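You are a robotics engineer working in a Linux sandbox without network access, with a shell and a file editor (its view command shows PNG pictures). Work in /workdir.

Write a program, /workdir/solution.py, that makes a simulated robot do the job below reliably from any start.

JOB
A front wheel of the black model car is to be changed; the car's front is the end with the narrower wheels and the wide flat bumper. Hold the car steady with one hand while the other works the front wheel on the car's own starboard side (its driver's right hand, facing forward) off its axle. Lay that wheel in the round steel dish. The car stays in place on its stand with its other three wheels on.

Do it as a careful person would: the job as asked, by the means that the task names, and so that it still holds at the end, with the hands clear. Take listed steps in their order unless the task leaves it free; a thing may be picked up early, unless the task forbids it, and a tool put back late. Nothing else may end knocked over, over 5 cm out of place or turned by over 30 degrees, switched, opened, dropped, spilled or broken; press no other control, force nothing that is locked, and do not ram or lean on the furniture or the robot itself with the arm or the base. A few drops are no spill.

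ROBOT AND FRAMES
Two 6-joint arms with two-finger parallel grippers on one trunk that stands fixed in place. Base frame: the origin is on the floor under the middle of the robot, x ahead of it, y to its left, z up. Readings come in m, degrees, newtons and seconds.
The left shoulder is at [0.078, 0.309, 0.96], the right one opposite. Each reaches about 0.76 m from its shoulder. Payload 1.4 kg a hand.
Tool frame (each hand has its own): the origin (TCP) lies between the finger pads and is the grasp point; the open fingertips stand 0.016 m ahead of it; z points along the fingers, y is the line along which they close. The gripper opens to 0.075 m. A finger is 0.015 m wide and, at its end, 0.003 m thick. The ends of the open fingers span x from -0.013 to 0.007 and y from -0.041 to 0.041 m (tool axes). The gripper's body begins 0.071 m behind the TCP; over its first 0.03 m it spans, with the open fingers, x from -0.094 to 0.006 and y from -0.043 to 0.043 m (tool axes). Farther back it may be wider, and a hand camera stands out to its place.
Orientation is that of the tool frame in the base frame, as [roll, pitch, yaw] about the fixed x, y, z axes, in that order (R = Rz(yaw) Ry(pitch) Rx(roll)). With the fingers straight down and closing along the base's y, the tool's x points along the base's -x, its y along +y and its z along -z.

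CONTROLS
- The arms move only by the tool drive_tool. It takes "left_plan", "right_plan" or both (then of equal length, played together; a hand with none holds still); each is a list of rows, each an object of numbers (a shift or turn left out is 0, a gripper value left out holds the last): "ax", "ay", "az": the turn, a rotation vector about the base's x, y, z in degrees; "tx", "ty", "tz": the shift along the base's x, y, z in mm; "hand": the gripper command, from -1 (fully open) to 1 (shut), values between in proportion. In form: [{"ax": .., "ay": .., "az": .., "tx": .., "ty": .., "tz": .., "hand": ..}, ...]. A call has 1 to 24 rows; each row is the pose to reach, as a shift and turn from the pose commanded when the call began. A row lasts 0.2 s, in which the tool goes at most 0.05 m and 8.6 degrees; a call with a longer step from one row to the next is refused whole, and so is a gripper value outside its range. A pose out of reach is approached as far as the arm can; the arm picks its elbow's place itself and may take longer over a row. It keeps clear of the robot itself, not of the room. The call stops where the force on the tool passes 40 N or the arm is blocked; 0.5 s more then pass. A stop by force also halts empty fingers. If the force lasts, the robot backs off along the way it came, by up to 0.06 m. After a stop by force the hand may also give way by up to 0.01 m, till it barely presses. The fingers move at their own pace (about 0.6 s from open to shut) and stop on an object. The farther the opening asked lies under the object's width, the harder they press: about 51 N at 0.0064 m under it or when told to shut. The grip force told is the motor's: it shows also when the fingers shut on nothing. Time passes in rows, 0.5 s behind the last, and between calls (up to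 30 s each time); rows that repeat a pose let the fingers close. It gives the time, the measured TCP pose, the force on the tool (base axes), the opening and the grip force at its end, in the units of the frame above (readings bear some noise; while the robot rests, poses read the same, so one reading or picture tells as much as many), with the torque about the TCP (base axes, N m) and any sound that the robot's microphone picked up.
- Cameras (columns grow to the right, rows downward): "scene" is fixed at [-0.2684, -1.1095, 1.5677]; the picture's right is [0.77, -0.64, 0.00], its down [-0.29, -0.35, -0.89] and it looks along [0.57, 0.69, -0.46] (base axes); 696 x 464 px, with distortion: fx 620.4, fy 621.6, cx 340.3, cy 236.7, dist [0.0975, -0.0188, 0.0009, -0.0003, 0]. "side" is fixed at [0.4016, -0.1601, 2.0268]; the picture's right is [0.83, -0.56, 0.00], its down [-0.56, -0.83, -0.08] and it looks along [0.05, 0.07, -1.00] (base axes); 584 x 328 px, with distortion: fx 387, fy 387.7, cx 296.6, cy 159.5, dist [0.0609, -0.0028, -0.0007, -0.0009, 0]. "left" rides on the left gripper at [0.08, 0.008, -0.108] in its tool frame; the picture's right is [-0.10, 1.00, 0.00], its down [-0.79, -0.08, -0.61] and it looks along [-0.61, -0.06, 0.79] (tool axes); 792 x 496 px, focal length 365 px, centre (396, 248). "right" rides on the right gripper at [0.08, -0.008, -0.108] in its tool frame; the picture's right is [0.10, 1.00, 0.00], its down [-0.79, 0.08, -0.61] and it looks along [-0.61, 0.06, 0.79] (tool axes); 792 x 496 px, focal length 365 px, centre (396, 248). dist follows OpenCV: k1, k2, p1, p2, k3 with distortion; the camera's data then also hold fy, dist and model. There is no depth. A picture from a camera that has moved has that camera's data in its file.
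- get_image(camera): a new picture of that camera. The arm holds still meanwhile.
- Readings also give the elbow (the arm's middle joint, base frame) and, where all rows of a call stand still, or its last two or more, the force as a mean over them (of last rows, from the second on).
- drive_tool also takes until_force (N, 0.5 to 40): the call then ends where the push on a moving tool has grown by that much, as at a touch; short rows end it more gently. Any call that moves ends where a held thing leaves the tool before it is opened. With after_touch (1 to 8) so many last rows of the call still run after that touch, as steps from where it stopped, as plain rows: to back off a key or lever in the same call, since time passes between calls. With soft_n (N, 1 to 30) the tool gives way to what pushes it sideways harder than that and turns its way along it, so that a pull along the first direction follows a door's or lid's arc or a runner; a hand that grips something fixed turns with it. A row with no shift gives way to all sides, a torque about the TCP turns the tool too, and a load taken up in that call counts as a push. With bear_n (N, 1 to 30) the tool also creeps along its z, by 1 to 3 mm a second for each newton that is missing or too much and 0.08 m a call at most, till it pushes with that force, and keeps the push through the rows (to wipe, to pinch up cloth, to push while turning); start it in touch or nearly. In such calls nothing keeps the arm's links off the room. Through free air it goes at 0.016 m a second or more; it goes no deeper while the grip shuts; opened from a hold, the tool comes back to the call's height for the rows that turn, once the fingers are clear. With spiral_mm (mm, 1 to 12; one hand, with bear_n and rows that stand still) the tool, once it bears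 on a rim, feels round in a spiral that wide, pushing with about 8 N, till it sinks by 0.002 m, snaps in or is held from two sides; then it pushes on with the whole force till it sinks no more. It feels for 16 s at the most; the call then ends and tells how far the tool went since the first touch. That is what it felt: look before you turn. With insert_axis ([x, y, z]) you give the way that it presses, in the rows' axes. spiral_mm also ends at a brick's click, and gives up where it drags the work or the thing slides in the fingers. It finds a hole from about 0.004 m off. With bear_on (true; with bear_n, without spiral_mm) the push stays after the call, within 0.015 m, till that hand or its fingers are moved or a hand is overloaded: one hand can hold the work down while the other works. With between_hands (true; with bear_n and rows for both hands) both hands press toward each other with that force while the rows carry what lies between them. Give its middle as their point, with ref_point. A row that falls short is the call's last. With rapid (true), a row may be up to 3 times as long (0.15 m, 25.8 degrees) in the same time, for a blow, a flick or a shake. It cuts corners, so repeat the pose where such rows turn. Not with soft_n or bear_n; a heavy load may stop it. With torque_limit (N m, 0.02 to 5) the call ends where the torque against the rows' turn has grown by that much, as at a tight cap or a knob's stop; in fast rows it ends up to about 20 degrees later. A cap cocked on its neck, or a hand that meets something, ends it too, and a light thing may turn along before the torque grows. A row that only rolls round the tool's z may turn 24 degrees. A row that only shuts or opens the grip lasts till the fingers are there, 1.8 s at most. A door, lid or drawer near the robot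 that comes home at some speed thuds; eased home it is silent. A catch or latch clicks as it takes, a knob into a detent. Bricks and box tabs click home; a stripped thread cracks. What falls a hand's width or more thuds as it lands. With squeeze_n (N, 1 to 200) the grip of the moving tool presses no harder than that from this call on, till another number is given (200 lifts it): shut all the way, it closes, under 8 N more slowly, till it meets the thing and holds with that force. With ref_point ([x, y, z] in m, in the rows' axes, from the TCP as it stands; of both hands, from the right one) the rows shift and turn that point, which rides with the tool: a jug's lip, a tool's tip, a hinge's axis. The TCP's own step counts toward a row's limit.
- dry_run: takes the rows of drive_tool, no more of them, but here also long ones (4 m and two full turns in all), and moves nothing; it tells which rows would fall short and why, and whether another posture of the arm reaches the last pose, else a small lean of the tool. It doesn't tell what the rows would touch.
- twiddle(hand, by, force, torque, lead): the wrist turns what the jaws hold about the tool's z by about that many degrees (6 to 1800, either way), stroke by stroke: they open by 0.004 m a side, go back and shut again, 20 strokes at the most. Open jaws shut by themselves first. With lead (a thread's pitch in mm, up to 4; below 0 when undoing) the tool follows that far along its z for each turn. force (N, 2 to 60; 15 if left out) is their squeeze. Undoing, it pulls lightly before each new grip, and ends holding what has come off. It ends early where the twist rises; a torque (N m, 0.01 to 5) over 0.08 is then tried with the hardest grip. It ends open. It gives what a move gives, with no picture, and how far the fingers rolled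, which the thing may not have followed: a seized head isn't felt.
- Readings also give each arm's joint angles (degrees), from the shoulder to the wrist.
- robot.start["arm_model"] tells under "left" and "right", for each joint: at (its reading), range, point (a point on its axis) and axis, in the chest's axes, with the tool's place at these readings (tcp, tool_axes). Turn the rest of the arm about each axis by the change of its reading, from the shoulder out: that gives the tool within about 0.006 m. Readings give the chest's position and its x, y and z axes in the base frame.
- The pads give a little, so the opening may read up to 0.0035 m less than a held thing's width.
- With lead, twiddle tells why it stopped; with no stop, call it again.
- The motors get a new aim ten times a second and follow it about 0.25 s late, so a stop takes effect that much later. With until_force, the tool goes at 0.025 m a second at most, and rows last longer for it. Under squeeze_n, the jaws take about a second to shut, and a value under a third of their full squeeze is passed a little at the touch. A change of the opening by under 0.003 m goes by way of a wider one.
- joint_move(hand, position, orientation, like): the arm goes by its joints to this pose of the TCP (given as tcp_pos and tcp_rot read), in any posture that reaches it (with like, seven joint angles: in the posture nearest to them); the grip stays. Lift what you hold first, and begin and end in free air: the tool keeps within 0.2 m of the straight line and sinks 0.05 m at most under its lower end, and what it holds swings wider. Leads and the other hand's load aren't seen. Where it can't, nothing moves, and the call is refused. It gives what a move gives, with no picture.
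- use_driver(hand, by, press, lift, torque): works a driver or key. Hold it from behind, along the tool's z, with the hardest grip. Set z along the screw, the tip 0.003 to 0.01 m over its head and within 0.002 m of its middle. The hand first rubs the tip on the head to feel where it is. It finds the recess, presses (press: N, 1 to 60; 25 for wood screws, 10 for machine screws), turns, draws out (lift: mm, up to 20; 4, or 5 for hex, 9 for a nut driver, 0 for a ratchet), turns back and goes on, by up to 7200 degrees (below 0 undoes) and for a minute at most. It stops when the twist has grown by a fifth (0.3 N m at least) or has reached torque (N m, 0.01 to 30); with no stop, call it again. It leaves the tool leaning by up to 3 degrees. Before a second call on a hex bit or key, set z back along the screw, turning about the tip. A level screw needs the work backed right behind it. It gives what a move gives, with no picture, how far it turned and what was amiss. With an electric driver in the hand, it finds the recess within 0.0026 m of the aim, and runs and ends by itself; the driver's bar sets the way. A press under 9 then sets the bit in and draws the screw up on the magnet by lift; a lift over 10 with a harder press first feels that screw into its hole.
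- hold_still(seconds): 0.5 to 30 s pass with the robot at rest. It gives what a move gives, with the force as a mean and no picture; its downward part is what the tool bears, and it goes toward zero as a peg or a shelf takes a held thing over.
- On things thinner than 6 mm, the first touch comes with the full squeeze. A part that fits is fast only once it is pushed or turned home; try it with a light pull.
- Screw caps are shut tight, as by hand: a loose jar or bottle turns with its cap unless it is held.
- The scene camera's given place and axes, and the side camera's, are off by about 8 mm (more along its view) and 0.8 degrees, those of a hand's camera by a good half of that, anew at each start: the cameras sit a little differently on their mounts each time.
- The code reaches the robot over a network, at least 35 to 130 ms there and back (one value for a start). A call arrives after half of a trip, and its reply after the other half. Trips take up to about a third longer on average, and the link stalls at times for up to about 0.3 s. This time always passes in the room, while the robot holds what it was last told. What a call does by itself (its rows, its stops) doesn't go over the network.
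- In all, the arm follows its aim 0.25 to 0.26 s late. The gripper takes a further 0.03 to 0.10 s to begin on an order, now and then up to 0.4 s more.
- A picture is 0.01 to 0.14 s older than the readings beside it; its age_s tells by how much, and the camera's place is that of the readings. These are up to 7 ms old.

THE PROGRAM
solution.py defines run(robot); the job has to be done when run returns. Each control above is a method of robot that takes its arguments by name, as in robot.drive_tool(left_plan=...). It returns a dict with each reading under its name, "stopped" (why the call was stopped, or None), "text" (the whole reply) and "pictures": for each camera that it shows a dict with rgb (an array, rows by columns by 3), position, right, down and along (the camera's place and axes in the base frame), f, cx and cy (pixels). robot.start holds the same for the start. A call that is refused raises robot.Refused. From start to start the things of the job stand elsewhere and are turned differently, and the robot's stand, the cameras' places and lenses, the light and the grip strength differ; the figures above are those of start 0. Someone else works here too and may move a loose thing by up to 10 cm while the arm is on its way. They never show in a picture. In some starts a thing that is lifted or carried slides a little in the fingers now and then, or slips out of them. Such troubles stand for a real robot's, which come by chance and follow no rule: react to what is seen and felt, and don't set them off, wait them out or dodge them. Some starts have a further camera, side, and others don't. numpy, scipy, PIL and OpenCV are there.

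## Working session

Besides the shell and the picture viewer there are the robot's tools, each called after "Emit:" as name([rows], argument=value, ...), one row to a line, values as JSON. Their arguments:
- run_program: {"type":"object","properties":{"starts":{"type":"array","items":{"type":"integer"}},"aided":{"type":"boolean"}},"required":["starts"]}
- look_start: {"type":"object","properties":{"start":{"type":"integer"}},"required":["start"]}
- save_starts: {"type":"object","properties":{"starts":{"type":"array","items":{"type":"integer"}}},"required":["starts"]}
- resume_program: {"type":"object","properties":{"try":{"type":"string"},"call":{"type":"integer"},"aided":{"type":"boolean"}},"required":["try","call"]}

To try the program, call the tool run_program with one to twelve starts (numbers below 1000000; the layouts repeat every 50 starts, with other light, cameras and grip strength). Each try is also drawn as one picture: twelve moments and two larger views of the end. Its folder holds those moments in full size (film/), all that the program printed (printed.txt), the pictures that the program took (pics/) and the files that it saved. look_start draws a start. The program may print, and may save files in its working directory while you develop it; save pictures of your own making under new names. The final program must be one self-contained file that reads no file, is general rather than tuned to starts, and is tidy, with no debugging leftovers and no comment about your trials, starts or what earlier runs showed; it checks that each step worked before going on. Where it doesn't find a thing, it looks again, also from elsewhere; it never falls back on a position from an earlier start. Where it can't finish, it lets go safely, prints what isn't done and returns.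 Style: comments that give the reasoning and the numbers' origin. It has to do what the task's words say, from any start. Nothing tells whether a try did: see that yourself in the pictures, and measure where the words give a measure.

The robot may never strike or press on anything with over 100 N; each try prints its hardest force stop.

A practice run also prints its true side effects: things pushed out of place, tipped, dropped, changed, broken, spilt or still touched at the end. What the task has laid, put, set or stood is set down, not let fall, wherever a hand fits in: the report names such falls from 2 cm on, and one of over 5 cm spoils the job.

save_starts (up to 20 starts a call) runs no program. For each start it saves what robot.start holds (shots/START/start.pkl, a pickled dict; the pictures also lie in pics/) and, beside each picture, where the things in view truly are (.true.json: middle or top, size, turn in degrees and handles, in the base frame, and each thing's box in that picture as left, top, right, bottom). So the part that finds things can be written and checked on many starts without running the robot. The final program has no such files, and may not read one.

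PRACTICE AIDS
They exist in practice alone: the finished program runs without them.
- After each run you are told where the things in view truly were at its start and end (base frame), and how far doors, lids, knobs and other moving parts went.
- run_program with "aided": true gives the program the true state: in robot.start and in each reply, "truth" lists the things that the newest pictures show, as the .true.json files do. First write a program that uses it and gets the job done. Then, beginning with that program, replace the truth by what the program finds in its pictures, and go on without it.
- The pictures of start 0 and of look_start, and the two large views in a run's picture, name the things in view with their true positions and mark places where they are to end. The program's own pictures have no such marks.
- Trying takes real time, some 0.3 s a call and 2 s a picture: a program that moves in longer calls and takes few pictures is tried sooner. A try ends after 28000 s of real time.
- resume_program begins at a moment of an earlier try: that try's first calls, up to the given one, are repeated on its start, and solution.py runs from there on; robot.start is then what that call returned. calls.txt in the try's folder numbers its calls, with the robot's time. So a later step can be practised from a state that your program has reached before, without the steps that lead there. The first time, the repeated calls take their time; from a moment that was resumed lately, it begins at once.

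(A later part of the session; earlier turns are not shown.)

Emit:
run_program(starts=[300,301,304,305,308,309,310,311,312,314,316,318])

```text
start 300: the program ran to its end; ended at 86 s after 64 calls; force stops 0; side effects: none; picture: runs/038_start300/film.png
truly, at the start (base frame, m): model car middle [0.584, 0.019, 0.936], turned -90.0 degrees; right front axle middle [0.472, -0.097, 0.896], turned to -0.0 degrees (shut 0.0, open 360.0); steel parts dish middle [0.536, -0.542, 0.871], turned 64.0 degrees; front wheel middle [0.478, -0.097, 0.896], turned -86.0 degrees; pliers middle [0.496, -0.227, 0.857], turned -153.0 degrees; body clip middle [0.531, -0.146, 0.914], turned -65.0 degrees; pliers handle middle [0.489, -0.258, 0.858], turned to 0.0 degrees (shut 0.0, open 32.0); right body post middle [0.535, -0.145, 0.909], turned to -0.0 degrees (shut -90.0, open 90.0); red battery lead middle [0.494, -0.021, 0.908]; right front battery strap middle [0.499, -0.01, 0.895], turned -90.0 degrees; right battery plug middle [0.494, 0.01, 0.907], turned 3.0 degrees; pack A connector middle [0.493, 0.034, 0.907], turned to -0.0 degrees (shut 0.0, open 40.0); rear wheel middle [0.462, 0.194, 0.901], turned -86.0 degrees; battery pack middle [0.488, 0.048, 0.9], turned -87.0 degrees; body clip middle [0.624, -0.137, 0.914], turned -144.0 degrees; right rear battery strap middle [0.493, 0.083, 0.896], turned -90.0 degrees
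truly, at the end (base frame, m): model car middle [0.585, 0.019, 0.936], turned -90.0 degrees; right front axle middle [0.473, -0.098, 0.896], turned to 0.1 degrees (shut 0.0, open 360.0); steel parts dish middle [0.536, -0.542, 0.871], turned 64.0 degrees; rear wheel middle [0.462, 0.193, 0.901], turned -86.0 degrees; right rear battery strap middle [0.493, 0.082, 0.896], turned -90.0 degrees; spur gear middle [0.518, 0.151, 0.906], turned to -0.2 degrees (shut 0.0, open 360.0); pinion gear middle [0.524, 0.117, 0.91], turned to 0.6 degrees (shut 0.0, open 360.0); pack A connector middle [0.493, 0.034, 0.907], turned to -0.0 degrees (shut 0.0, open 40.0); battery pack middle [0.488, 0.047, 0.9], turned -86.0 degrees; right battery plug middle [0.495, 0.009, 0.907], turned 4.0 degrees; red battery lead middle [0.495, -0.022, 0.908]; right front battery strap middle [0.499, -0.011, 0.895], turned -90.0 degrees; black battery lead middle [0.501, -0.022, 0.909]; pliers handle middle [0.489, -0.258, 0.858], turned to 0.0 degrees (shut 0.0, open 32.0); car power switch middle [0.54, -0.014, 0.915], slid to 0.0 (shut 0.0, open 0.004); pliers middle [0.496, -0.227, 0.857], turned -153.0 degrees
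truly, parts that move: right front axle turns from 0 (shut) to 360 (open) degrees: -0 at the start, -0 to 0.1 on the way, 0.1 at the end; pliers handle turns from 0 (shut) to 32 (open) degrees: 0 at the start, 0 to 0 on the way, 0 at the end; right body post turns from -90 (shut) to 90 (open) degrees: -0 at the start, -0 to -0 on the way, 0 at the end; pack A connector turns from 0 (shut) to 40 (open) degrees: -0 at the start, -0 to -0 on the way, -0 at the end; spur gear turns from 0 (shut) to 360 (open) degrees: 0 at the start, -0.2 to 0 on the way, -0.2 at the end; pinion gear turns from 0 (shut) to 360 (open) degrees: -0 at the start, -0 to 0.6 on the way, 0.6 at the end; right rear axle turns from 0 (shut) to 360 (open) degrees: -0 at the start, -0 to -0 on the way, -0 at the end; right steering knuckle turns from -14 (shut) to 14 (open) degrees: 0 at the start, 0 to 0.4 on the way, 0.2 at the end
The starboard front wheel is off the car and lies in the dish.

start 301: the program ran to its end; ended at 81 s after 63 calls; force stops 0; side effects: none; picture: runs/038_start301/film.png
truly, at the start (base frame, m): model car middle [0.584, 0.119, 0.936], turned -90.0 degrees; right front axle middle [0.472, 0.003, 0.896], turned to -0.0 degrees (shut 0.0, open 360.0); steel parts dish middle [0.559, -0.386, 0.871], turned -175.0 degrees; pack A connector middle [0.493, 0.134, 0.907], turned to -0.0 degrees (shut 0.0, open 40.0); right rear battery strap middle [0.493, 0.183, 0.896], turned -90.0 degrees; rear wheel middle [0.462, 0.294, 0.901], turned -86.0 degrees; right battery plug middle [0.494, 0.11, 0.907], turned 3.0 degrees; battery pack middle [0.488, 0.148, 0.9], turned -87.0 degrees; red battery lead middle [0.494, 0.079, 0.908]; front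 wheel middle [0.478, 0.003, 0.896], turned -86.0 degrees; right front battery strap middle [0.499, 0.09, 0.895], turned -90.0 degrees; black battery lead middle [0.5, 0.079, 0.909]; pliers middle [0.496, -0.127, 0.857], turned -153.0 degrees; right steering knuckle middle [0.484, 0.003, 0.896], turned to 0.0 degrees (shut -14.0, open 14.0); pinion gear middle [0.523, 0.218, 0.91], turned to -0.0 degrees (shut 0.0, open 360.0); spur gear middle [0.518, 0.251, 0.906], turned to 0.0 degrees (shut 0.0, open 360.0)
truly, at the end (base frame, m): model car middle [0.585, 0.119, 0.936], turned -90.0 degrees; right front axle middle [0.473, 0.001, 0.896], turned to -0.3 degrees (shut 0.0, open 360.0); steel parts dish middle [0.559, -0.386, 0.871], turned -175.0 degrees; pack A connector middle [0.494, 0.133, 0.907], turned to -0.0 degrees (shut 0.0, open 40.0); right battery plug middle [0.495, 0.108, 0.907], turned 4.0 degrees; right rear battery strap middle [0.493, 0.181, 0.896], turned -90.0 degrees; red battery lead middle [0.496, 0.077, 0.908]; black battery lead middle [0.502, 0.077, 0.909]; battery pack middle [0.489, 0.147, 0.9], turned -86.0 degrees; right front battery strap middle [0.5, 0.089, 0.895], turned -90.0 degrees; rear wheel middle [0.462, 0.293, 0.901], turned -86.0 degrees; pinion gear middle [0.524, 0.217, 0.91], turned to -1.7 degrees (shut 0.0, open 360.0); car power switch middle [0.541, 0.086, 0.915], slid to 0.0 (shut 0.0, open 0.004); spur gear middle [0.518, 0.25, 0.906], turned to 0.6 degrees (shut 0.0, open 360.0); right steering knuckle middle [0.485, 0.002, 0.896], turned to -0.2 degrees (shut -14.0, open 14.0); cooling fan middle [0.573, 0.135, 0.916], turned to 0.0 degrees (shut 0.0, open 360.0)
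truly, parts that move: right front axle turns from 0 (shut) to 360 (open) degrees: -0 at the start, -0.3 to 0.1 on the way, -0.3 at the end; pack A connector turns from 0 (shut) to 40 (open) degrees: -0 at the start, -0 to -0 on the way, -0 at the end; right steering knuckle turns from -14 (shut) to 14 (open) degrees: 0 at the start, -0.2 to 0 on the way, -0.2 at the end; pinion gear turns from 0 (shut) to 360 (open) degrees: -0 at the start, -1.7 to -0 on the way, -1.7 at the end; spur gear turns from 0 (shut) to 360 (open) degrees: 0 at the start, 0 to 0.6 on the way, 0.6 at the end; pliers handle turns from 0 (shut) to 32 (open) degrees: 0 at the start, 0 to 0 on the way, 0 at the end; right body post turns from -90 (shut) to 90 (open) degrees: -0 at the start, -0 to -0 on the way, -0 at the end; car power switch slides from 0 (shut) to 4 (open) mm: 0 at the start, 0 to 0 on the way, 0 at the end
The starboard front wheel is off the car and lies in the dish.

start 304: the program ran to its end; ended at 85 s after 67 calls; force stops 0; side effects: none; picture: runs/038_start304/film.png
truly, at the start (base frame, m): model car middle [0.634, 0.069, 0.936], turned -90.0 degrees; steel parts dish middle [0.66, -0.378, 0.871], turned 14.0 degrees; pliers middle [0.546, -0.177, 0.857], turned -153.0 degrees; front wheel middle [0.528, -0.047, 0.896], turned -86.0 degrees; pliers handle middle [0.539, -0.208, 0.858], turned to 0.0 degrees (shut 0.0, open 32.0); body clip middle [0.581, -0.096, 0.914], turned -65.0 degrees; pack A connector middle [0.543, 0.084, 0.907], turned to -0.0 degrees (shut 0.0, open 40.0); right body post middle [0.585, -0.095, 0.909], turned to -0.0 degrees (shut -90.0, open 90.0); right battery plug middle [0.544, 0.06, 0.907], turned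 3.0 degrees; right rear battery strap middle [0.543, 0.133, 0.896], turned -90.0 degrees; red battery lead middle [0.544, 0.029, 0.908]; battery pack middle [0.538, 0.098, 0.9], turned -87.0 degrees; rear wheel middle [0.512, 0.244, 0.901], turned -86.0 degrees; right front battery strap middle [0.549, 0.04, 0.895], turned -90.0 degrees; black battery lead middle [0.55, 0.029, 0.909]; pinion gear middle [0.573, 0.168, 0.91], turned to -0.0 degrees (shut 0.0, open 360.0)
truly, at the end (base frame, m): model car middle [0.634, 0.068, 0.936], turned -90.0 degrees; right front axle middle [0.522, -0.049, 0.896], turned to -11.4 degrees (shut 0.0, open 360.0); steel parts dish middle [0.66, -0.378, 0.871], turned 14.0 degrees; rear wheel middle [0.512, 0.243, 0.901], turned -87.0 degrees; right rear battery strap middle [0.543, 0.131, 0.896], turned -90.0 degrees; pack A connector middle [0.543, 0.083, 0.907], turned to -0.0 degrees (shut 0.0, open 40.0); right battery plug middle [0.544, 0.058, 0.907], turned 3.0 degrees; pinion gear middle [0.573, 0.167, 0.91], turned to -65.9 degrees (shut 0.0, open 360.0); battery pack middle [0.538, 0.097, 0.9], turned -87.0 degrees; spur gear middle [0.568, 0.2, 0.906], turned to 22.8 degrees (shut 0.0, open 360.0); red battery lead middle [0.544, 0.028, 0.907]; black battery lead middle [0.55, 0.028, 0.909]; right front battery strap middle [0.549, 0.039, 0.895], turned -90.0 degrees; car power switch middle [0.59, 0.036, 0.915], slid to 0.0 (shut 0.0, open 0.004); cooling fan middle [0.622, 0.084, 0.916], turned to -0.0 degrees (shut 0.0, open 360.0); right steering knuckle middle [0.533, -0.048, 0.896], turned to 1.9 degrees (shut -14.0, open 14.0)
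truly, parts that move: pliers handle turns from 0 (shut) to 32 (open) degrees: 0 at the start, 0 to 0 on the way, 0 at the end; pack A connector turns from 0 (shut) to 40 (open) degrees: -0 at the start, -0 to -0 on the way, -0 at the end; right body post turns from -90 (shut) to 90 (open) degrees: -0 at the start, -0 to -0 on the way, -0 at the end; pinion gear turns from 0 (shut) to 360 (open) degrees: -0 at the start, -65.9 to -0 on the way, -65.9 at the end; spur gear turns from 0 (shut) to 360 (open) degrees: 0 at the start, 0 to 22.8 on the way, 22.8 at the end; right front axle turns from 0 (shut) to 360 (open) degrees: -0 at the start, -11.4 to -0 on the way, -11.4 at the end; right rear axle turns from 0 (shut) to 360 (open) degrees: -0 at the start, -0 to -0 on the way, -0 at the end; cooling fan turns from 0 (shut) to 360 (open) degrees: 0 at the start, 0 to 0 on the way, -0 at the end
!! 48.4 left press_deck/press ['row 3 (row 3: the arm would meet the other arm; short by 0.004 m and 0.0 degrees)'] None None
The starboard front wheel is off the car and lies in the dish.

start 305: the program ran to its end; ended at 90 s after 70 calls; force stops 0; side effects: none; picture: runs/038_start305/film.png
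truly, at the start (base frame, m): model car middle [0.634, 0.069, 0.936], turned -90.0 degrees; right front axle middle [0.522, -0.048, 0.896], turned to -0.0 degrees (shut 0.0, open 360.0); steel parts dish middle [0.66, -0.441, 0.871], turned -100.0 degrees; right rear axle middle [0.508, 0.244, 0.901], turned to -0.0 degrees (shut 0.0, open 360.0); rear wheel middle [0.512, 0.244, 0.901], turned -86.0 degrees; right rear battery strap middle [0.543, 0.133, 0.896], turned -90.0 degrees; pack A connector middle [0.543, 0.084, 0.907], turned to -0.0 degrees (shut 0.0, open 40.0); right battery plug middle [0.544, 0.06, 0.907], turned 3.0 degrees; battery pack middle [0.538, 0.098, 0.9], turned -87.0 degrees; red battery lead middle [0.544, 0.029, 0.908]; right front battery strap middle [0.549, 0.04, 0.895], turned -90.0 degrees; black battery lead middle [0.55, 0.029, 0.909]; pinion gear middle [0.573, 0.168, 0.91], turned to -0.0 degrees (shut 0.0, open 360.0); spur gear middle [0.568, 0.201, 0.906], turned to 0.0 degrees (shut 0.0, open 360.0); front wheel middle [0.528, -0.047, 0.896], turned -86.0 degrees; right steering knuckle middle [0.534, -0.047, 0.896], turned to 0.0 degrees (shut -14.0, open 14.0)
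truly, at the end (base frame, m): model car middle [0.63, 0.065, 0.936], turned -92.0 degrees; right front axle middle [0.512, -0.048, 0.896], turned to -1.7 degrees (shut 0.0, open 360.0); steel parts dish middle [0.66, -0.441, 0.871], turned -99.0 degrees; rear wheel middle [0.515, 0.244, 0.901], turned -89.0 degrees; right rear battery strap middle [0.541, 0.132, 0.896], turned -92.0 degrees; pack A connector middle [0.539, 0.084, 0.907], turned to -0.0 degrees (shut 0.0, open 40.0); right battery plug middle [0.539, 0.059, 0.907], turned 1.0 degrees; battery pack middle [0.535, 0.098, 0.9], turned -89.0 degrees; pinion gear middle [0.573, 0.166, 0.91], turned to -10.0 degrees (shut 0.0, open 360.0); spur gear middle [0.569, 0.199, 0.906], turned to 3.5 degrees (shut 0.0, open 360.0); red battery lead middle [0.538, 0.028, 0.907]; black battery lead middle [0.544, 0.028, 0.909]; right front battery strap middle [0.543, 0.039, 0.895], turned -92.0 degrees; car power switch middle [0.584, 0.034, 0.915], slid to 0.0 (shut 0.0, open 0.004); right steering knuckle middle [0.524, -0.047, 0.896], turned to 2.6 degrees (shut -14.0, open 14.0); pliers handle middle [0.539, -0.208, 0.858], turned to 0.0 degrees (shut 0.0, open 32.0)
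truly, parts that move: right front axle turns from 0 (shut) to 360 (open) degrees: -0 at the start, -1.7 to 0.2 on the way, -1.7 at the end; right rear axle turns from 0 (shut) to 360 (open) degrees: -0 at the start, -0 to -0 on the way, -0 at the end; pack A connector turns from 0 (shut) to 40 (open) degrees: -0 at the start, -0 to -0 on the way, -0 at the end; pinion gear turns from 0 (shut) to 360 (open) degrees: -0 at the start, -10 to -0 on the way, -10 at the end; spur gear turns from 0 (shut) to 360 (open) degrees: 0 at the start, 0 to 3.5 on the way, 3.5 at the end; right steering knuckle turns from -14 (shut) to 14 (open) degrees: 0 at the start, -0.5 to 2.6 on the way, 2.6 at the end; pliers handle turns from 0 (shut) to 32 (open) degrees: 0 at the start, 0 to 0 on the way, 0 at the end; right body post turns from -90 (shut) to 90 (open) degrees: -0 at the start, -0 to -0 on the way, 0 at the end
!! 43.4 right grip_wheel/settle/travel ['row 2 (row 2: the arm would meet the other arm; short by 0.004 m and 0.0 degrees)'] None None
!! 49.2 left press_deck/press ['row 2 (row 2: the arm would meet the other arm; short by 0.007 m and 1.0 degrees)'] None None
The starboard front wheel is off the car and lies in the dish.

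start 308: the program ran to its end; ended at 86 s after 63 calls; force stops 0; side effects: none; picture: runs/038_start308/film.png
truly, at the start (base frame, m): model car middle [0.534, 0.019, 0.936], turned -90.0 degrees; right front axle middle [0.422, -0.097, 0.896], turned to -0.0 degrees (shut 0.0, open 360.0); steel parts dish middle [0.544, -0.522, 0.871], turned -177.0 degrees; front wheel middle [0.428, -0.097, 0.896], turned -86.0 degrees; pliers middle [0.446, -0.227, 0.857], turned -153.0 degrees; body clip middle [0.481, -0.146, 0.914], turned -65.0 degrees; right body post middle [0.485, -0.145, 0.909], turned to -0.0 degrees (shut -90.0, open 90.0); pliers handle middle [0.439, -0.258, 0.858], turned to 0.0 degrees (shut 0.0, open 32.0); red battery lead middle [0.444, -0.021, 0.908]; right front battery strap middle [0.449, -0.01, 0.895], turned -90.0 degrees; pack A connector middle [0.443, 0.034, 0.907], turned to -0.0 degrees (shut 0.0, open 40.0); battery pack middle [0.438, 0.048, 0.9], turned -87.0 degrees; body clip middle [0.574, -0.137, 0.914], turned -144.0 degrees; rear wheel middle [0.412, 0.194, 0.901], turned -86.0 degrees; left body post middle [0.576, -0.141, 0.909], turned to -0.0 degrees (shut -90.0, open 90.0); right rear battery strap middle [0.443, 0.083, 0.896], turned -90.0 degrees
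truly, at the end (base frame, m): model car middle [0.535, 0.019, 0.936], turned -90.0 degrees; right front axle middle [0.423, -0.099, 0.896], turned to -0.1 degrees (shut 0.0, open 360.0); steel parts dish middle [0.544, -0.522, 0.871], turned -177.0 degrees; rear wheel middle [0.412, 0.193, 0.901], turned -86.0 degrees; spur gear middle [0.468, 0.15, 0.906], turned to 0.3 degrees (shut 0.0, open 360.0); right rear battery strap middle [0.443, 0.082, 0.896], turned -90.0 degrees; pack A connector middle [0.444, 0.033, 0.907], turned to -0.0 degrees (shut 0.0, open 40.0); battery pack middle [0.439, 0.047, 0.9], turned -86.0 degrees; red battery lead middle [0.445, -0.022, 0.908]; right front battery strap middle [0.45, -0.011, 0.895], turned -90.0 degrees; black battery lead middle [0.451, -0.022, 0.909]; car power switch middle [0.491, -0.014, 0.915], slid to 0.0 (shut 0.0, open 0.004); pliers handle middle [0.439, -0.258, 0.858], turned to 0.0 degrees (shut 0.0, open 32.0); pliers middle [0.446, -0.227, 0.857], turned -153.0 degrees; front wheel middle [0.543, -0.525, 0.881], turned 22.0 degrees; car stand middle [0.523, 0.017, 0.863], turned -90.0 degrees
truly, parts that move: right front axle turns from 0 (shut) to 360 (open) degrees: -0 at the start, -0.2 to -0 on the way, -0.1 at the end; right body post turns from -90 (shut) to 90 (open) degrees: -0 at the start, -0 to -0 on the way, -0 at the end; pliers handle turns from 0 (shut) to 32 (open) degrees: 0 at the start, 0 to 0 on the way, 0 at the end; pack A connector turns from 0 (shut) to 40 (open) degrees: -0 at the start, -0 to -0 on the way, -0 at the end; left body post turns from -90 (shut) to 90 (open) degrees: -0 at the start, -0 to -0 on the way, -0 at the end; spur gear turns from 0 (shut) to 360 (open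) degrees: 0 at the start, 0 to 0.3 on the way, 0.3 at the end; pinion gear turns from 0 (shut) to 360 (open) degrees: -0 at the start, -0 to -0 on the way, -0 at the end; cooling fan turns from 0 (shut) to 360 (open) degrees: 0 at the start, 0 to 0 on the way, 0 at the end
The starboard front wheel is off the car and lies in the dish.

start 309: the program ran to its end; ended at 83 s after 62 calls; force stops 0; side effects: none; picture: runs/038_start309/film.png
truly, at the start (base frame, m): model car middle [0.584, 0.069, 0.936], turned -90.0 degrees; steel parts dish middle [0.539, -0.454, 0.871], turned -24.0 degrees; pliers middle [0.496, -0.177, 0.857], turned -153.0 degrees; front wheel middle [0.478, -0.047, 0.896], turned -86.0 degrees; pliers handle middle [0.489, -0.208, 0.858], turned to 0.0 degrees (shut 0.0, open 32.0); body clip middle [0.531, -0.096, 0.914], turned -65.0 degrees; right body post middle [0.535, -0.095, 0.909], turned to -0.0 degrees (shut -90.0, open 90.0); red battery lead middle [0.494, 0.029, 0.908]; black battery lead middle [0.5, 0.029, 0.909]; right front battery strap middle [0.499, 0.04, 0.895], turned -90.0 degrees; right battery plug middle [0.494, 0.06, 0.907], turned 3.0 degrees; rear wheel middle [0.462, 0.244, 0.901], turned -86.0 degrees; pack A connector middle [0.493, 0.084, 0.907], turned to -0.0 degrees (shut 0.0, open 40.0); battery pack middle [0.488, 0.098, 0.9], turned -87.0 degrees; body clip middle [0.624, -0.087, 0.914], turned -144.0 degrees; left body post middle [0.626, -0.091, 0.909], turned to -0.0 degrees (shut -90.0, open 90.0)
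truly, at the end (base frame, m): model car middle [0.585, 0.069, 0.936], turned -90.0 degrees; right front axle middle [0.474, -0.049, 0.896], turned to 0.1 degrees (shut 0.0, open 360.0); steel parts dish middle [0.539, -0.454, 0.871], turned -24.0 degrees; rear wheel middle [0.462, 0.243, 0.901], turned -86.0 degrees; right rear battery strap middle [0.493, 0.131, 0.896], turned -90.0 degrees; pack A connector middle [0.494, 0.083, 0.907], turned to -0.0 degrees (shut 0.0, open 40.0); pinion gear middle [0.524, 0.167, 0.91], turned to 0.5 degrees (shut 0.0, open 360.0); spur gear middle [0.518, 0.2, 0.906], turned to -0.2 degrees (shut 0.0, open 360.0); right battery plug middle [0.495, 0.058, 0.907], turned 4.0 degrees; battery pack middle [0.489, 0.097, 0.9], turned -86.0 degrees; red battery lead middle [0.495, 0.028, 0.907]; right front battery strap middle [0.5, 0.039, 0.895], turned -90.0 degrees; black battery lead middle [0.501, 0.028, 0.909]; car power switch middle [0.541, 0.036, 0.915], slid to 0.0 (shut 0.0, open 0.004); front wheel middle [0.54, -0.457, 0.881], turned 17.0 degrees; right steering knuckle middle [0.485, -0.048, 0.896], turned to -0.1 degrees (shut -14.0, open 14.0)
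truly, parts that move: pliers handle turns from 0 (shut) to 32 (open) degrees: 0 at the start, 0 to 0 on the way, 0 at the end; right body post turns from -90 (shut) to 90 (open) degrees: -0 at the start, -0 to -0 on the way, 0 at the end; pack A connector turns from 0 (shut) to 40 (open) degrees: -0 at the start, -0 to -0 on the way, -0 at the end; left body post turns from -90 (shut) to 90 (open) degrees: -0 at the start, -0 to -0 on the way, 0 at the end; spur gear turns from 0 (shut) to 360 (open) degrees: 0 at the start, -0.2 to 0 on the way, -0.2 at the end; pinion gear turns from 0 (shut) to 360 (open) degrees: -0 at the start, -0 to 0.5 on the way, 0.5 at the end; right front axle turns from 0 (shut) to 360 (open) degrees: -0 at the start, -0 to 0.2 on the way, 0.1 at the end; right rear axle turns from 0 (shut) to 360 (open) degrees: -0 at the start, -0 to -0 on the way, -0 at the end
The starboard front wheel is off the car and lies in the dish.

start 310: the program ran to its end; ended at 83 s after 64 calls; force stops 0; side effects: none; picture: runs/038_start310/film.png
truly, at the start (base frame, m): model car middle [0.534, 0.019, 0.936], turned -90.0 degrees; right front axle middle [0.422, -0.097, 0.896], turned to -0.0 degrees (shut 0.0, open 360.0); steel parts dish middle [0.542, -0.512, 0.871], turned 51.0 degrees; front wheel middle [0.428, -0.097, 0.896], turned -86.0 degrees; body clip middle [0.481, -0.146, 0.914], turned -65.0 degrees; pliers middle [0.446, -0.227, 0.857], turned -153.0 degrees; right body post middle [0.485, -0.145, 0.909], turned to -0.0 degrees (shut -90.0, open 90.0); red battery lead middle [0.444, -0.021, 0.908]; pliers handle middle [0.439, -0.258, 0.858], turned to 0.0 degrees (shut 0.0, open 32.0); right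 front battery strap middle [0.449, -0.01, 0.895], turned -90.0 degrees; right battery plug middle [0.444, 0.01, 0.907], turned 3.0 degrees; pack A connector middle [0.443, 0.034, 0.907], turned to -0.0 degrees (shut 0.0, open 40.0); battery pack middle [0.438, 0.048, 0.9], turned -87.0 degrees; rear wheel middle [0.412, 0.194, 0.901], turned -86.0 degrees; body clip middle [0.574, -0.137, 0.914], turned -144.0 degrees; left body post middle [0.576, -0.141, 0.909], turned to -0.0 degrees (shut -90.0, open 90.0)
truly, at the end (base frame, m): model car middle [0.535, 0.019, 0.936], turned -90.0 degrees; right front axle middle [0.423, -0.098, 0.896], turned to 0.0 degrees (shut 0.0, open 360.0); steel parts dish middle [0.542, -0.512, 0.871], turned 51.0 degrees; rear wheel middle [0.412, 0.193, 0.901], turned -86.0 degrees; spur gear middle [0.468, 0.151, 0.906], turned to -0.1 degrees (shut 0.0, open 360.0); pinion gear middle [0.474, 0.117, 0.91], turned to 0.2 degrees (shut 0.0, open 360.0); right rear battery strap middle [0.443, 0.082, 0.896], turned -90.0 degrees; pack A connector middle [0.444, 0.034, 0.907], turned to -0.0 degrees (shut 0.0, open 40.0); battery pack middle [0.439, 0.047, 0.9], turned -86.0 degrees; right battery plug middle [0.445, 0.009, 0.907], turned 4.0 degrees; right front battery strap middle [0.45, -0.011, 0.895], turned -90.0 degrees; red battery lead middle [0.445, -0.022, 0.907]; black battery lead middle [0.452, -0.022, 0.909]; cooling fan middle [0.523, 0.035, 0.916], turned to -0.0 degrees (shut 0.0, open 360.0); car power switch middle [0.491, -0.014, 0.915], slid to 0.0 (shut 0.0, open 0.004); pliers handle middle [0.439, -0.258, 0.858], turned to 0.0 degrees (shut 0.0, open 32.0)
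truly, parts that move: right front axle turns from 0 (shut) to 360 (open) degrees: -0 at the start, -0 to -0 on the way, 0 at the end; right body post turns from -90 (shut) to 90 (open) degrees: -0 at the start, -0 to -0 on the way, -0 at the end; pliers handle turns from 0 (shut) to 32 (open) degrees: 0 at the start, 0 to 0 on the way, 0 at the end; pack A connector turns from 0 (shut) to 40 (open) degrees: -0 at the start, -0 to -0 on the way, -0 at the end; left body post turns from -90 (shut) to 90 (open) degrees: -0 at the start, -0 to -0 on the way, 0 at the end; spur gear turns from 0 (shut) to 360 (open) degrees: 0 at the start, -0.1 to 0 on the way, -0.1 at the end; pinion gear turns from 0 (shut) to 360 (open) degrees: -0 at the start, -0 to 0.2 on the way, 0.2 at the end; cooling fan turns from 0 (shut) to 360 (open) degrees: 0 at the start, 0 to 0 on the way, -0 at the end
The starboard front wheel is off the car and lies in the dish.

start 311: the program ran to its end; ended at 172 s after 117 calls; force stops 0; side effects: wheel front right on the floor; picture: runs/038_start311/film.png
truly, at the start (base frame, m): model car middle [0.634, 0.069, 0.936], turned -90.0 degrees; steel parts dish middle [0.607, -0.418, 0.871], turned 88.0 degrees; front wheel middle [0.528, -0.047, 0.896], turned -86.0 degrees; pliers middle [0.546, -0.177, 0.857], turned -153.0 degrees; pliers handle middle [0.539, -0.208, 0.858], turned to 0.0 degrees (shut 0.0, open 32.0); body clip middle [0.581, -0.096, 0.914], turned -65.0 degrees; right body post middle [0.585, -0.095, 0.909], turned to -0.0 degrees (shut -90.0, open 90.0); red battery lead middle [0.544, 0.029, 0.908]; black battery lead middle [0.55, 0.029, 0.909]; right front battery strap middle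 [0.549, 0.04, 0.895], turned -90.0 degrees; right battery plug middle [0.544, 0.06, 0.907], turned 3.0 degrees; pack A connector middle [0.543, 0.084, 0.907], turned to -0.0 degrees (shut 0.0, open 40.0); rear wheel middle [0.512, 0.244, 0.901], turned -86.0 degrees; battery pack middle [0.538, 0.098, 0.9], turned -87.0 degrees; right rear battery strap middle [0.543, 0.133, 0.896], turned -90.0 degrees; left body post middle [0.676, -0.091, 0.909], turned to -0.0 degrees (shut -90.0, open 90.0)
truly, at the end (base frame, m): model car middle [0.634, 0.068, 0.936], turned -90.0 degrees; right front axle middle [0.522, -0.049, 0.896], turned to -1.2 degrees (shut 0.0, open 360.0); steel parts dish middle [0.607, -0.418, 0.871], turned 88.0 degrees; right rear axle middle [0.509, 0.243, 0.901], turned to -1.2 degrees (shut 0.0, open 360.0); rear wheel middle [0.512, 0.243, 0.901], turned -87.0 degrees; right rear battery strap middle [0.543, 0.132, 0.896], turned -90.0 degrees; pack A connector middle [0.543, 0.083, 0.907], turned to -0.0 degrees (shut 0.0, open 40.0); right battery plug middle [0.544, 0.059, 0.907], turned 3.0 degrees; pinion gear middle [0.573, 0.167, 0.91], turned to -6.9 degrees (shut 0.0, open 360.0); spur gear middle [0.568, 0.2, 0.906], turned to 2.4 degrees (shut 0.0, open 360.0); battery pack middle [0.538, 0.097, 0.9], turned -87.0 degrees; red battery lead middle [0.544, 0.028, 0.907]; right front battery strap middle [0.549, 0.039, 0.895], turned -90.0 degrees; black battery lead middle [0.55, 0.028, 0.909]; right steering knuckle middle [0.533, -0.048, 0.896], turned to 1.4 degrees (shut -14.0, open 14.0); car stand middle [0.622, 0.068, 0.863], turned -90.0 degrees
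truly, parts that move: pliers handle turns from 0 (shut) to 32 (open) degrees: 0 at the start, 0 to 0 on the way, -0 at the end; right body post turns from -90 (shut) to 90 (open) degrees: -0 at the start, -0 to -0 on the way, -0 at the end; pack A connector turns from 0 (shut) to 40 (open) degrees: -0 at the start, -0 to -0 on the way, -0 at the end; left body post turns from -90 (shut) to 90 (open) degrees: -0 at the start, -0 to -0 on the way, 0 at the end; spur gear turns from 0 (shut) to 360 (open) degrees: 0 at the start, 0 to 2.4 on the way, 2.4 at the end; pinion gear turns from 0 (shut) to 360 (open) degrees: -0 at the start, -6.9 to -0 on the way, -6.9 at the end; right steering knuckle turns from -14 (shut) to 14 (open) degrees: 0 at the start, 0 to 1.4 on the way, 1.4 at the end; right rear axle turns from 0 (shut) to 360 (open) degrees: -0 at the start, -1.2 to -0 on the way, -1.2 at the end
!! 48.0 left press_deck/press ['row 4 (row 4: the arm would meet the other arm; short by 0.01 m and 1.0 degrees)'] None None
!! 65.3 right lay_in_dish/sight_dish/bring_over/travel [] stopped in row 11 (right hand): the held thing left the tool; the commanded pose is now the measured one thud, thud
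Setback: the right arm was stopped: stopped in row 11 (right hand): the held thing left the tool; the commanded pose is now the measured one.
!! 67.0 right withdraw/grip [] None thud
Setback: the fallen wheel is not to be seen.
Setback: the fallen wheel is not to be seen.
Setback: the wheel is not to be seen.
Setback: the fallen wheel is not to be seen.
Not done: the wheel is not in the dish.

start 312: the program ran to its end; ended at 231 s after 150 calls; force stops 0; side effects: wheel front right on the floor; picture: runs/038_start312/film.png
truly, at the start (base frame, m): model car middle [0.584, 0.069, 0.936], turned -90.0 degrees; right front axle middle [0.472, -0.047, 0.896], turned to -0.0 degrees (shut 0.0, open 360.0); steel parts dish middle [0.585, -0.413, 0.871], turned -36.0 degrees; right rear battery strap middle [0.493, 0.133, 0.896], turned -90.0 degrees; rear wheel middle [0.462, 0.244, 0.901], turned -86.0 degrees; pack A connector middle [0.493, 0.084, 0.907], turned to -0.0 degrees (shut 0.0, open 40.0); right battery plug middle [0.494, 0.06, 0.907], turned 3.0 degrees; battery pack middle [0.488, 0.098, 0.9], turned -87.0 degrees; red battery lead middle [0.494, 0.029, 0.908]; right front battery strap middle [0.499, 0.04, 0.895], turned -90.0 degrees; pinion gear middle [0.523, 0.168, 0.91], turned to -0.0 degrees (shut 0.0, open 360.0); front wheel middle [0.478, -0.047, 0.896], turned -86.0 degrees; spur gear middle [0.518, 0.201, 0.906], turned to 0.0 degrees (shut 0.0, open 360.0); right steering knuckle middle [0.484, -0.047, 0.896], turned to 0.0 degrees (shut -14.0, open 14.0); pliers middle [0.496, -0.177, 0.857], turned -153.0 degrees; body clip middle [0.531, -0.096, 0.914], turned -65.0 degrees
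truly, at the end (base frame, m): model car middle [0.585, 0.069, 0.936], turned -90.0 degrees; right front axle middle [0.473, -0.048, 0.896], turned to -0.3 degrees (shut 0.0, open 360.0); steel parts dish middle [0.585, -0.413, 0.871], turned -36.0 degrees; right steering knuckle middle [0.485, -0.048, 0.896], turned to -0.5 degrees (shut -14.0, open 14.0); red battery lead middle [0.495, 0.028, 0.908]; black battery lead middle [0.501, 0.028, 0.909]; body clip middle [0.532, -0.097, 0.914], turned -65.0 degrees; right front battery strap middle [0.499, 0.039, 0.895], turned -90.0 degrees; right battery plug middle [0.495, 0.059, 0.907], turned 4.0 degrees; right body post middle [0.537, -0.096, 0.909], turned to 0.0 degrees (shut -90.0, open 90.0); pack A connector middle [0.493, 0.083, 0.907], turned to -0.0 degrees (shut 0.0, open 40.0); battery pack middle [0.489, 0.097, 0.9], turned -86.0 degrees; pliers middle [0.496, -0.177, 0.857], turned -153.0 degrees; right rear battery strap middle [0.493, 0.132, 0.896], turned -90.0 degrees; pliers handle middle [0.489, -0.208, 0.858], turned to 0.0 degrees (shut 0.0, open 32.0); cooling fan middle [0.573, 0.085, 0.916], turned to 0.0 degrees (shut 0.0, open 360.0)
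truly, parts that move: right front axle turns from 0 (shut) to 360 (open) degrees: -0 at the start, -0.3 to -0 on the way, -0.3 at the end; pack A connector turns from 0 (shut) to 40 (open) degrees: -0 at the start, -0 to -0 on the way, -0 at the end; pinion gear turns from 0 (shut) to 360 (open) degrees: -0 at the start, -1.6 to -0 on the way, -1.6 at the end; spur gear turns from 0 (shut) to 360 (open) degrees: 0 at the start, 0 to 0.5 on the way, 0.5 at the end; right steering knuckle turns from -14 (shut) to 14 (open) degrees: 0 at the start, -0.5 to 0 on the way, -0.5 at the end; right body post turns from -90 (shut) to 90 (open) degrees: -0 at the start, -0 to -0 on the way, 0 at the end; pliers handle turns from 0 (shut) to 32 (open) degrees: 0 at the start, 0 to 0 on the way, 0 at the end; right rear axle turns from 0 (shut) to 360 (open) degrees: -0 at the start, -0.3 to -0 on the way, -0.3 at the end
!! 61.5 right withdraw/back_out/travel [] stopped in row 3 (right hand): the held thing left the tool; the commanded pose is now the measured one thud, thud
Setback: the right arm was stopped: stopped in row 3 (right hand): the held thing left the tool; the commanded pose is now the measured one.
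!! 63.1 right withdraw/grip [] None thud, thud
Setback: the wheel is not to be seen.
Setback: the wheel is not to be seen.
Setback: the wheel is not to be seen.
Setback: the wheel is not to be seen.
Not done: the wheel is not in the dish.

start 314: the program ran to its end; ended at 85 s after 63 calls; force stops 0; side effects: none; picture: runs/038_start314/film.png
truly, at the start (base frame, m): model car middle [0.534, 0.069, 0.936], turned -90.0 degrees; steel parts dish middle [0.533, -0.405, 0.871], turned 145.0 degrees; front wheel middle [0.428, -0.047, 0.896], turned -86.0 degrees; pliers middle [0.446, -0.177, 0.857], turned -153.0 degrees; body clip middle [0.481, -0.096, 0.914], turned -65.0 degrees; right body post middle [0.485, -0.095, 0.909], turned to -0.0 degrees (shut -90.0, open 90.0); pliers handle middle [0.439, -0.208, 0.858], turned to 0.0 degrees (shut 0.0, open 32.0); right front battery strap middle [0.449, 0.04, 0.895], turned -90.0 degrees; right battery plug middle [0.444, 0.06, 0.907], turned 3.0 degrees; car power switch middle [0.49, 0.037, 0.915], slid to 0.0 (shut 0.0, open 0.004); pack A connector middle [0.443, 0.084, 0.907], turned to -0.0 degrees (shut 0.0, open 40.0); rear wheel middle [0.412, 0.244, 0.901], turned -86.0 degrees; body clip middle [0.574, -0.087, 0.914], turned -144.0 degrees; battery pack middle [0.438, 0.098, 0.9], turned -87.0 degrees; left body post middle [0.576, -0.091, 0.909], turned to -0.0 degrees (shut -90.0, open 90.0); right rear battery strap middle [0.443, 0.133, 0.896], turned -90.0 degrees
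truly, at the end (base frame, m): model car middle [0.536, 0.069, 0.936], turned -89.0 degrees; right front axle middle [0.425, -0.049, 0.896], turned to 0.2 degrees (shut 0.0, open 360.0); steel parts dish middle [0.533, -0.405, 0.871], turned 145.0 degrees; rear wheel middle [0.412, 0.242, 0.901], turned -86.0 degrees; right rear battery strap middle [0.444, 0.131, 0.896], turned -89.0 degrees; pack A connector middle [0.444, 0.083, 0.907], turned to -0.0 degrees (shut 0.0, open 40.0); pinion gear middle [0.474, 0.167, 0.91], turned to 1.4 degrees (shut 0.0, open 360.0); spur gear middle [0.468, 0.2, 0.906], turned to -0.5 degrees (shut 0.0, open 360.0); battery pack middle [0.439, 0.097, 0.9], turned -86.0 degrees; red battery lead middle [0.446, 0.028, 0.907]; black battery lead middle [0.452, 0.028, 0.909]; right front battery strap middle [0.451, 0.039, 0.895], turned -89.0 degrees; car power switch middle [0.492, 0.036, 0.915], slid to 0.0 (shut 0.0, open 0.004); front wheel middle [0.532, -0.407, 0.881], turned 21.0 degrees; right steering knuckle middle [0.436, -0.048, 0.896], turned to -0.2 degrees (shut -14.0, open 14.0); car stand middle [0.523, 0.068, 0.863], turned -90.0 degrees
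truly, parts that move: right body post turns from -90 (shut) to 90 (open) degrees: -0 at the start, -0 to -0 on the way, -0 at the end; pliers handle turns from 0 (shut) to 32 (open) degrees: 0 at the start, 0 to 0 on the way, 0 at the end; car power switch slides from 0 (shut) to 4 (open) mm: 0 at the start, 0 to 0 on the way, 0 at the end; pack A connector turns from 0 (shut) to 40 (open) degrees: -0 at the start, -0 to -0 on the way, -0 at the end; left body post turns from -90 (shut) to 90 (open) degrees: -0 at the start, -0 to -0 on the way, 0 at the end; spur gear turns from 0 (shut) to 360 (open) degrees: 0 at the start, -0.5 to 0 on the way, -0.5 at the end; pinion gear turns from 0 (shut) to 360 (open) degrees: -0 at the start, -0 to 1.4 on the way, 1.4 at the end; cooling fan turns from 0 (shut) to 360 (open) degrees: 0 at the start, 0 to 0 on the way, 0 at the end
The starboard front wheel is off the car and lies in the dish.

start 316: the program ran to its end; ended at 80 s after 60 calls; force stops 0; side effects: none; picture: runs/038_start316/film.png
truly, at the start (base frame, m): model car middle [0.584, 0.069, 0.936], turned -90.0 degrees; right front axle middle [0.472, -0.047, 0.896], turned to -0.0 degrees (shut 0.0, open 360.0); steel parts dish middle [0.523, -0.449, 0.871], turned -83.0 degrees; front wheel middle [0.478, -0.047, 0.896], turned -86.0 degrees; right steering knuckle middle [0.484, -0.047, 0.896], turned to 0.0 degrees (shut -14.0, open 14.0); pliers middle [0.496, -0.177, 0.857], turned -153.0 degrees; body clip middle [0.531, -0.096, 0.914], turned -65.0 degrees; red battery lead middle [0.494, 0.029, 0.908]; black battery lead middle [0.5, 0.029, 0.909]; right body post middle [0.535, -0.095, 0.909], turned to -0.0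 degrees (shut -90.0, open 90.0); pliers handle middle [0.489, -0.208, 0.858], turned to 0.0 degrees (shut 0.0, open 32.0); right front battery strap middle [0.499, 0.04, 0.895], turned -90.0 degrees; right battery plug middle [0.494, 0.06, 0.907], turned 4.0 degrees; right rear axle middle [0.458, 0.244, 0.901], turned to -0.0 degrees (shut 0.0, open 360.0); rear wheel middle [0.462, 0.244, 0.901], turned -86.0 degrees; pack A connector middle [0.493, 0.084, 0.907], turned to -0.0 degrees (shut 0.0, open 40.0)
truly, at the end (base frame, m): model car middle [0.585, 0.069, 0.936], turned -90.0 degrees; right front axle middle [0.473, -0.048, 0.896], turned to -0.0 degrees (shut 0.0, open 360.0); steel parts dish middle [0.523, -0.449, 0.871], turned -83.0 degrees; rear wheel middle [0.462, 0.243, 0.901], turned -86.0 degrees; right rear battery strap middle [0.493, 0.132, 0.896], turned -90.0 degrees; pack A connector middle [0.493, 0.084, 0.907], turned to -0.0 degrees (shut 0.0, open 40.0); pinion gear middle [0.524, 0.167, 0.91], turned to -0.0 degrees (shut 0.0, open 360.0); right battery plug middle [0.495, 0.059, 0.907], turned 4.0 degrees; spur gear middle [0.518, 0.201, 0.906], turned to 0.0 degrees (shut 0.0, open 360.0); battery pack middle [0.489, 0.097, 0.9], turned -86.0 degrees; red battery lead middle [0.495, 0.028, 0.907]; black battery lead middle [0.501, 0.028, 0.909]; right front battery strap middle [0.499, 0.039, 0.895], turned -90.0 degrees; front wheel middle [0.522, -0.452, 0.881], turned 15.0 degrees; car power switch middle [0.541, 0.036, 0.915], slid to 0.0 (shut 0.0, open 0.004); right steering knuckle middle [0.485, -0.048, 0.896], turned to -0.3 degrees (shut -14.0, open 14.0)
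truly, parts that move: right front axle turns from 0 (shut) to 360 (open) degrees: -0 at the start, -0 to 0.1 on the way, -0 at the end; right steering knuckle turns from -14 (shut) to 14 (open) degrees: 0 at the start, -0.3 to 0 on the way, -0.3 at the end; right body post turns from -90 (shut) to 90 (open) degrees: -0 at the start, -0 to -0 on the way, -0 at the end; pliers handle turns from 0 (shut) to 32 (open) degrees: 0 at the start, 0 to 0 on the way, 0 at the end; right rear axle turns from 0 (shut) to 360 (open) degrees: -0 at the start, -0 to -0 on the way, -0 at the end; pack A connector turns from 0 (shut) to 40 (open) degrees: -0 at the start, -0 to -0 on the way, -0 at the end; spur gear turns from 0 (shut) to 360 (open) degrees: 0 at the start, 0 to 0 on the way, 0 at the end; pinion gear turns from 0 (shut) to 360 (open) degrees: -0 at the start, -0 to -0 on the way, -0 at the end
The starboard front wheel is off the car and lies in the dish.

start 318: the program ran to its end; ended at 89 s after 66 calls; force stops 0; side effects: none; picture: runs/038_start318/film.png
truly, at the start (base frame, m): model car middle [0.584, 0.119, 0.936], turned -90.0 degrees; right front axle middle [0.472, 0.003, 0.896], turned to -0.0 degrees (shut 0.0, open 360.0); steel parts dish middle [0.607, -0.353, 0.871], turned -156.0 degrees; pack A connector middle [0.493, 0.134, 0.907], turned to -0.0 degrees (shut 0.0, open 40.0); right rear battery strap middle [0.493, 0.183, 0.896], turned -90.0 degrees; right battery plug middle [0.494, 0.11, 0.907], turned 4.0 degrees; battery pack middle [0.488, 0.148, 0.9], turned -86.0 degrees; red battery lead middle [0.494, 0.079, 0.908]; right front battery strap middle [0.499, 0.09, 0.895], turned -90.0 degrees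; black battery lead middle [0.5, 0.079, 0.909]; rear wheel middle [0.462, 0.294, 0.901], turned -86.0 degrees; pinion gear middle [0.523, 0.218, 0.91], turned to -0.0 degrees (shut 0.0, open 360.0); front wheel middle [0.478, 0.003, 0.896], turned -86.0 degrees; spur gear middle [0.518, 0.251, 0.906], turned to 0.0 degrees (shut 0.0, open 360.0); right steering knuckle middle [0.484, 0.003, 0.896], turned to 0.0 degrees (shut -14.0, open 14.0); pliers middle [0.496, -0.127, 0.857], turned -153.0 degrees
truly, at the end (base frame, m): model car middle [0.585, 0.119, 0.936], turned -90.0 degrees; steel parts dish middle [0.607, -0.353, 0.871], turned -156.0 degrees; pack A connector middle [0.494, 0.133, 0.907], turned to -0.0 degrees (shut 0.0, open 40.0); right battery plug middle [0.495, 0.109, 0.907], turned 4.0 degrees; right rear battery strap middle [0.493, 0.182, 0.896], turned -90.0 degrees; red battery lead middle [0.495, 0.078, 0.908]; black battery lead middle [0.502, 0.078, 0.909]; battery pack middle [0.489, 0.147, 0.9], turned -86.0 degrees; right front battery strap middle [0.5, 0.089, 0.895], turned -90.0 degrees; rear wheel middle [0.462, 0.293, 0.901], turned -86.0 degrees; pinion gear middle [0.524, 0.217, 0.91], turned to -0.0 degrees (shut 0.0, open 360.0); car power switch middle [0.541, 0.086, 0.915], slid to 0.0 (shut 0.0, open 0.004); spur gear middle [0.518, 0.25, 0.906], turned to 0.0 degrees (shut 0.0, open 360.0); cooling fan middle [0.573, 0.135, 0.916], turned to 0.0 degrees (shut 0.0, open 360.0); body clip middle [0.533, -0.047, 0.914], turned -65.0 degrees; right body post middle [0.537, -0.046, 0.909], turned to -0.0 degrees (shut -90.0, open 90.0)
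truly, parts that move: right front axle turns from 0 (shut) to 360 (open) degrees: -0 at the start, -0 to -0 on the way, -0 at the end; pack A connector turns from 0 (shut) to 40 (open) degrees: -0 at the start, -0 to -0 on the way, -0 at the end; pinion gear turns from 0 (shut) to 360 (open) degrees: -0 at the start, -0 to -0 on the way, -0 at the end; spur gear turns from 0 (shut) to 360 (open) degrees: 0 at the start, 0 to 0 on the way, 0 at the end; right steering knuckle turns from -14 (shut) to 14 (open) degrees: 0 at the start, 0 to 0.1 on the way, 0.1 at the end; pliers handle turns from 0 (shut) to 32 (open) degrees: 0 at the start, 0 to 0 on the way, 0 at the end; cooling fan turns from 0 (shut) to 360 (open) degrees: 0 at the start, 0 to 0 on the way, 0 at the end; right body post turns from -90 (shut) to 90 (open) degrees: -0 at the start, -0 to -0 on the way, -0 at the end
The starboard front wheel is off the car and lies in the dish.
```

```bash
cd /workdir && for r in 038_start311 038_start312; do echo == $r; grep -B4 -A9 "pop" runs/$r/notes.txt | cut -c1-190; done
```

```text
== 038_start311
!! ['row 4 (row 4: the arm would meet the other arm; short by 0.01 m and 1.0 degrees)'] None
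49.0 r pull_wheel/nudge d[-5, 0, 0] -> [0.5137, -0.0456, 0.917] F[3.2, 2.3, -1.5] w0.0692 q[34, 25, 0, 127, -48, 114, 30]  L[0.5912, -0.0154, 0.9222]
49.8 r pull_wheel/nudge d[-5, 0, 0] -> [0.5128, -0.0452, 0.9172] F[8.0, 3.9, 0.0] w0.0692 q[35, 25, 0, 127, -48, 114, 30]  L[0.591, -0.0155, 0.9223]
50.6 r pull_wheel/nudge d[-5, 0, 0] -> [0.5115, -0.045, 0.9175] F[13.1, 5.5, -0.6] w0.0692 q[35, 25, 0, 128, -50, 114, 31]  L[0.5899, -0.0161, 0.9224]
51.4 r pull_wheel/nudge d[-5, 0, 0] -> [0.4977, -0.0466, 0.9129] F[3.3, 0.5, 0.6] w0.0692 q[36, 23, 0, 131, -50, 115, 31] pop L[0.5901, -0.016, 0.9222]
52.8 r travel d[-30, -4, 7] -> [0.4663, -0.0525, 0.9125] F[4.5, 2.5, -1.5] w0.0692 q[38, 18, 0, 137, -49, 117, 31]  L[0.5902, -0.0161, 0.9223]
55.0 l withdraw/back_out/press d[28, -25, 84] -> [0.5909, -0.0182, 0.927] F[-10.3, 6.7, -4.1] w0.0000 q[34, 53, 0, 49, 35, 92, -36] 
56.5 l withdraw/back_out/travel d[-19, 14, 58] -> [0.5738, -0.007, 0.9751] F[6.4, -4.8, -1.2] w0.0000 q[34, 49, 0, 43, 46, 91, -36] 
58.2 l withdraw/back_out/travel d[-30, 26, 75] -> [0.5428, 0.0165, 1.0528] F[-4.6, 3.1, -4.6] w0.0000 q[34, 41, 0, 40, 58, 91, -36] 
61.0 l withdraw/stand_by/travel d[-213, 144, 57] -> [0.3322, 0.1593, 1.1177] F[1.5, -1.1, 2.7] w0.0000 q[30, 0, 0, 73, 80, 98, 15] 
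62.2 r withdraw/back_out/travel d[2, 2, 57] -> [0.4664, -0.052, 0.9663] F[0.9, -1.2, -4.8] w0.0691 q[38, 9, 0, 134, -38, 118, 32] 
65.3 r lay_in_dish/sight_dish/bring_over/travel d[119, -350, 26] -> [0.5111, -0.1869, 0.9875] F[3.5, 0.8, 1.4] w0.0000 q[13, 8, 0, 108, 14, 81, -21] thud, thud
!! [] stopped in row 11 (right hand): the held thing left the tool; the commanded pose is now the measured one
67.0 r withdraw/grip d[0, 0, 0] -> [0.5111, -0.1871, 0.9874] F[3.1, 0.4, 1.1] w0.0746 q[13, 8, 0, 108, 14, 81, -21] thud
== 038_start312
45.7 r grip_wheel/grip d[0, 0, 0] -> [0.4688, -0.0456, 0.9101] F[-3.1, -1.3, 0.5] w0.0697 q[40, 21, 0, 135, -51, 124, 33] 
47.2 l press_deck/press d[1, 7, -40] -> [0.5493, -0.0181, 0.9281] F[-8.0, 4.0, 15.2] w0.0000 q[36, 54, 0, 42, 51, 93, -34] 
48.1 r pull_wheel/nudge d[-5, 0, 0] -> [0.4678, -0.0441, 0.9104] F[2.6, 0.5, 0.7] w0.0697 q[41, 21, 0, 135, -51, 124, 33]  L[0.5493, -0.0181, 0.928]
49.0 r pull_wheel/nudge d[-5, 0, 0] -> [0.4674, -0.0438, 0.9105] F[8.6, 1.9, 0.5] w0.0697 q[41, 21, 0, 135, -51, 124, 33]  L[0.5493, -0.0182, 0.9281]
49.9 r pull_wheel/nudge d[-5, 0, 0] -> [0.4581, -0.0439, 0.9089] F[2.1, 0.6, -0.1] w0.0697 q[42, 20, 0, 137, -51, 125, 34] pop L[0.5495, -0.0183, 0.9279]
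51.4 r travel d[-36, -2, 4] -> [0.4196, -0.0468, 0.907] F[3.6, 3.0, -1.4] w0.0697 q[46, 15, 0, 144, -51, 129, 35]  L[0.5498, -0.0184, 0.928]
53.4 l withdraw/back_out/press d[16, -16, 73] -> [0.5501, -0.0197, 0.9318] F[2.3, -2.0, 4.1] w0.0000 q[36, 53, 0, 43, 50, 93, -34] 
54.9 l withdraw/back_out/travel d[-15, 18, 64] -> [0.5329, -0.0031, 0.9725] F[-5.0, 3.1, -3.7] w0.0000 q[36, 48, 0, 42, 57, 92, -35] 
56.6 l withdraw/back_out/travel d[-23, 32, 83] -> [0.5107, 0.0279, 1.0512] F[-2.7, 1.2, -3.6] w0.0000 q[34, 40, 0, 38, 67, 92, -36] 
59.4 l withdraw/stand_by/travel d[-181, 132, 59] -> [0.3318, 0.16, 1.1237] F[4.2, -2.7, 5.1] w0.0000 q[30, 0, 0, 73, 80, 99, 15] 
61.5 r withdraw/back_out/travel d[3, 1, 56] -> [0.4208, -0.0485, 0.9612] F[-0.3, -0.2, 0.6] w0.0000 q[46, 5, 0, 140, -38, 130, 35] thud, thud
!! [] stopped in row 3 (right hand): the held thing left the tool; the commanded pose is now the measured one
63.1 r withdraw/grip d[0, 0, 0] -> [0.4208, -0.0485, 0.9613] F[0.2, -1.2, -1.0] w0.0748 q[46, 5, 0, 140, -38, 130, 35] thud, thud
!! [] None
```

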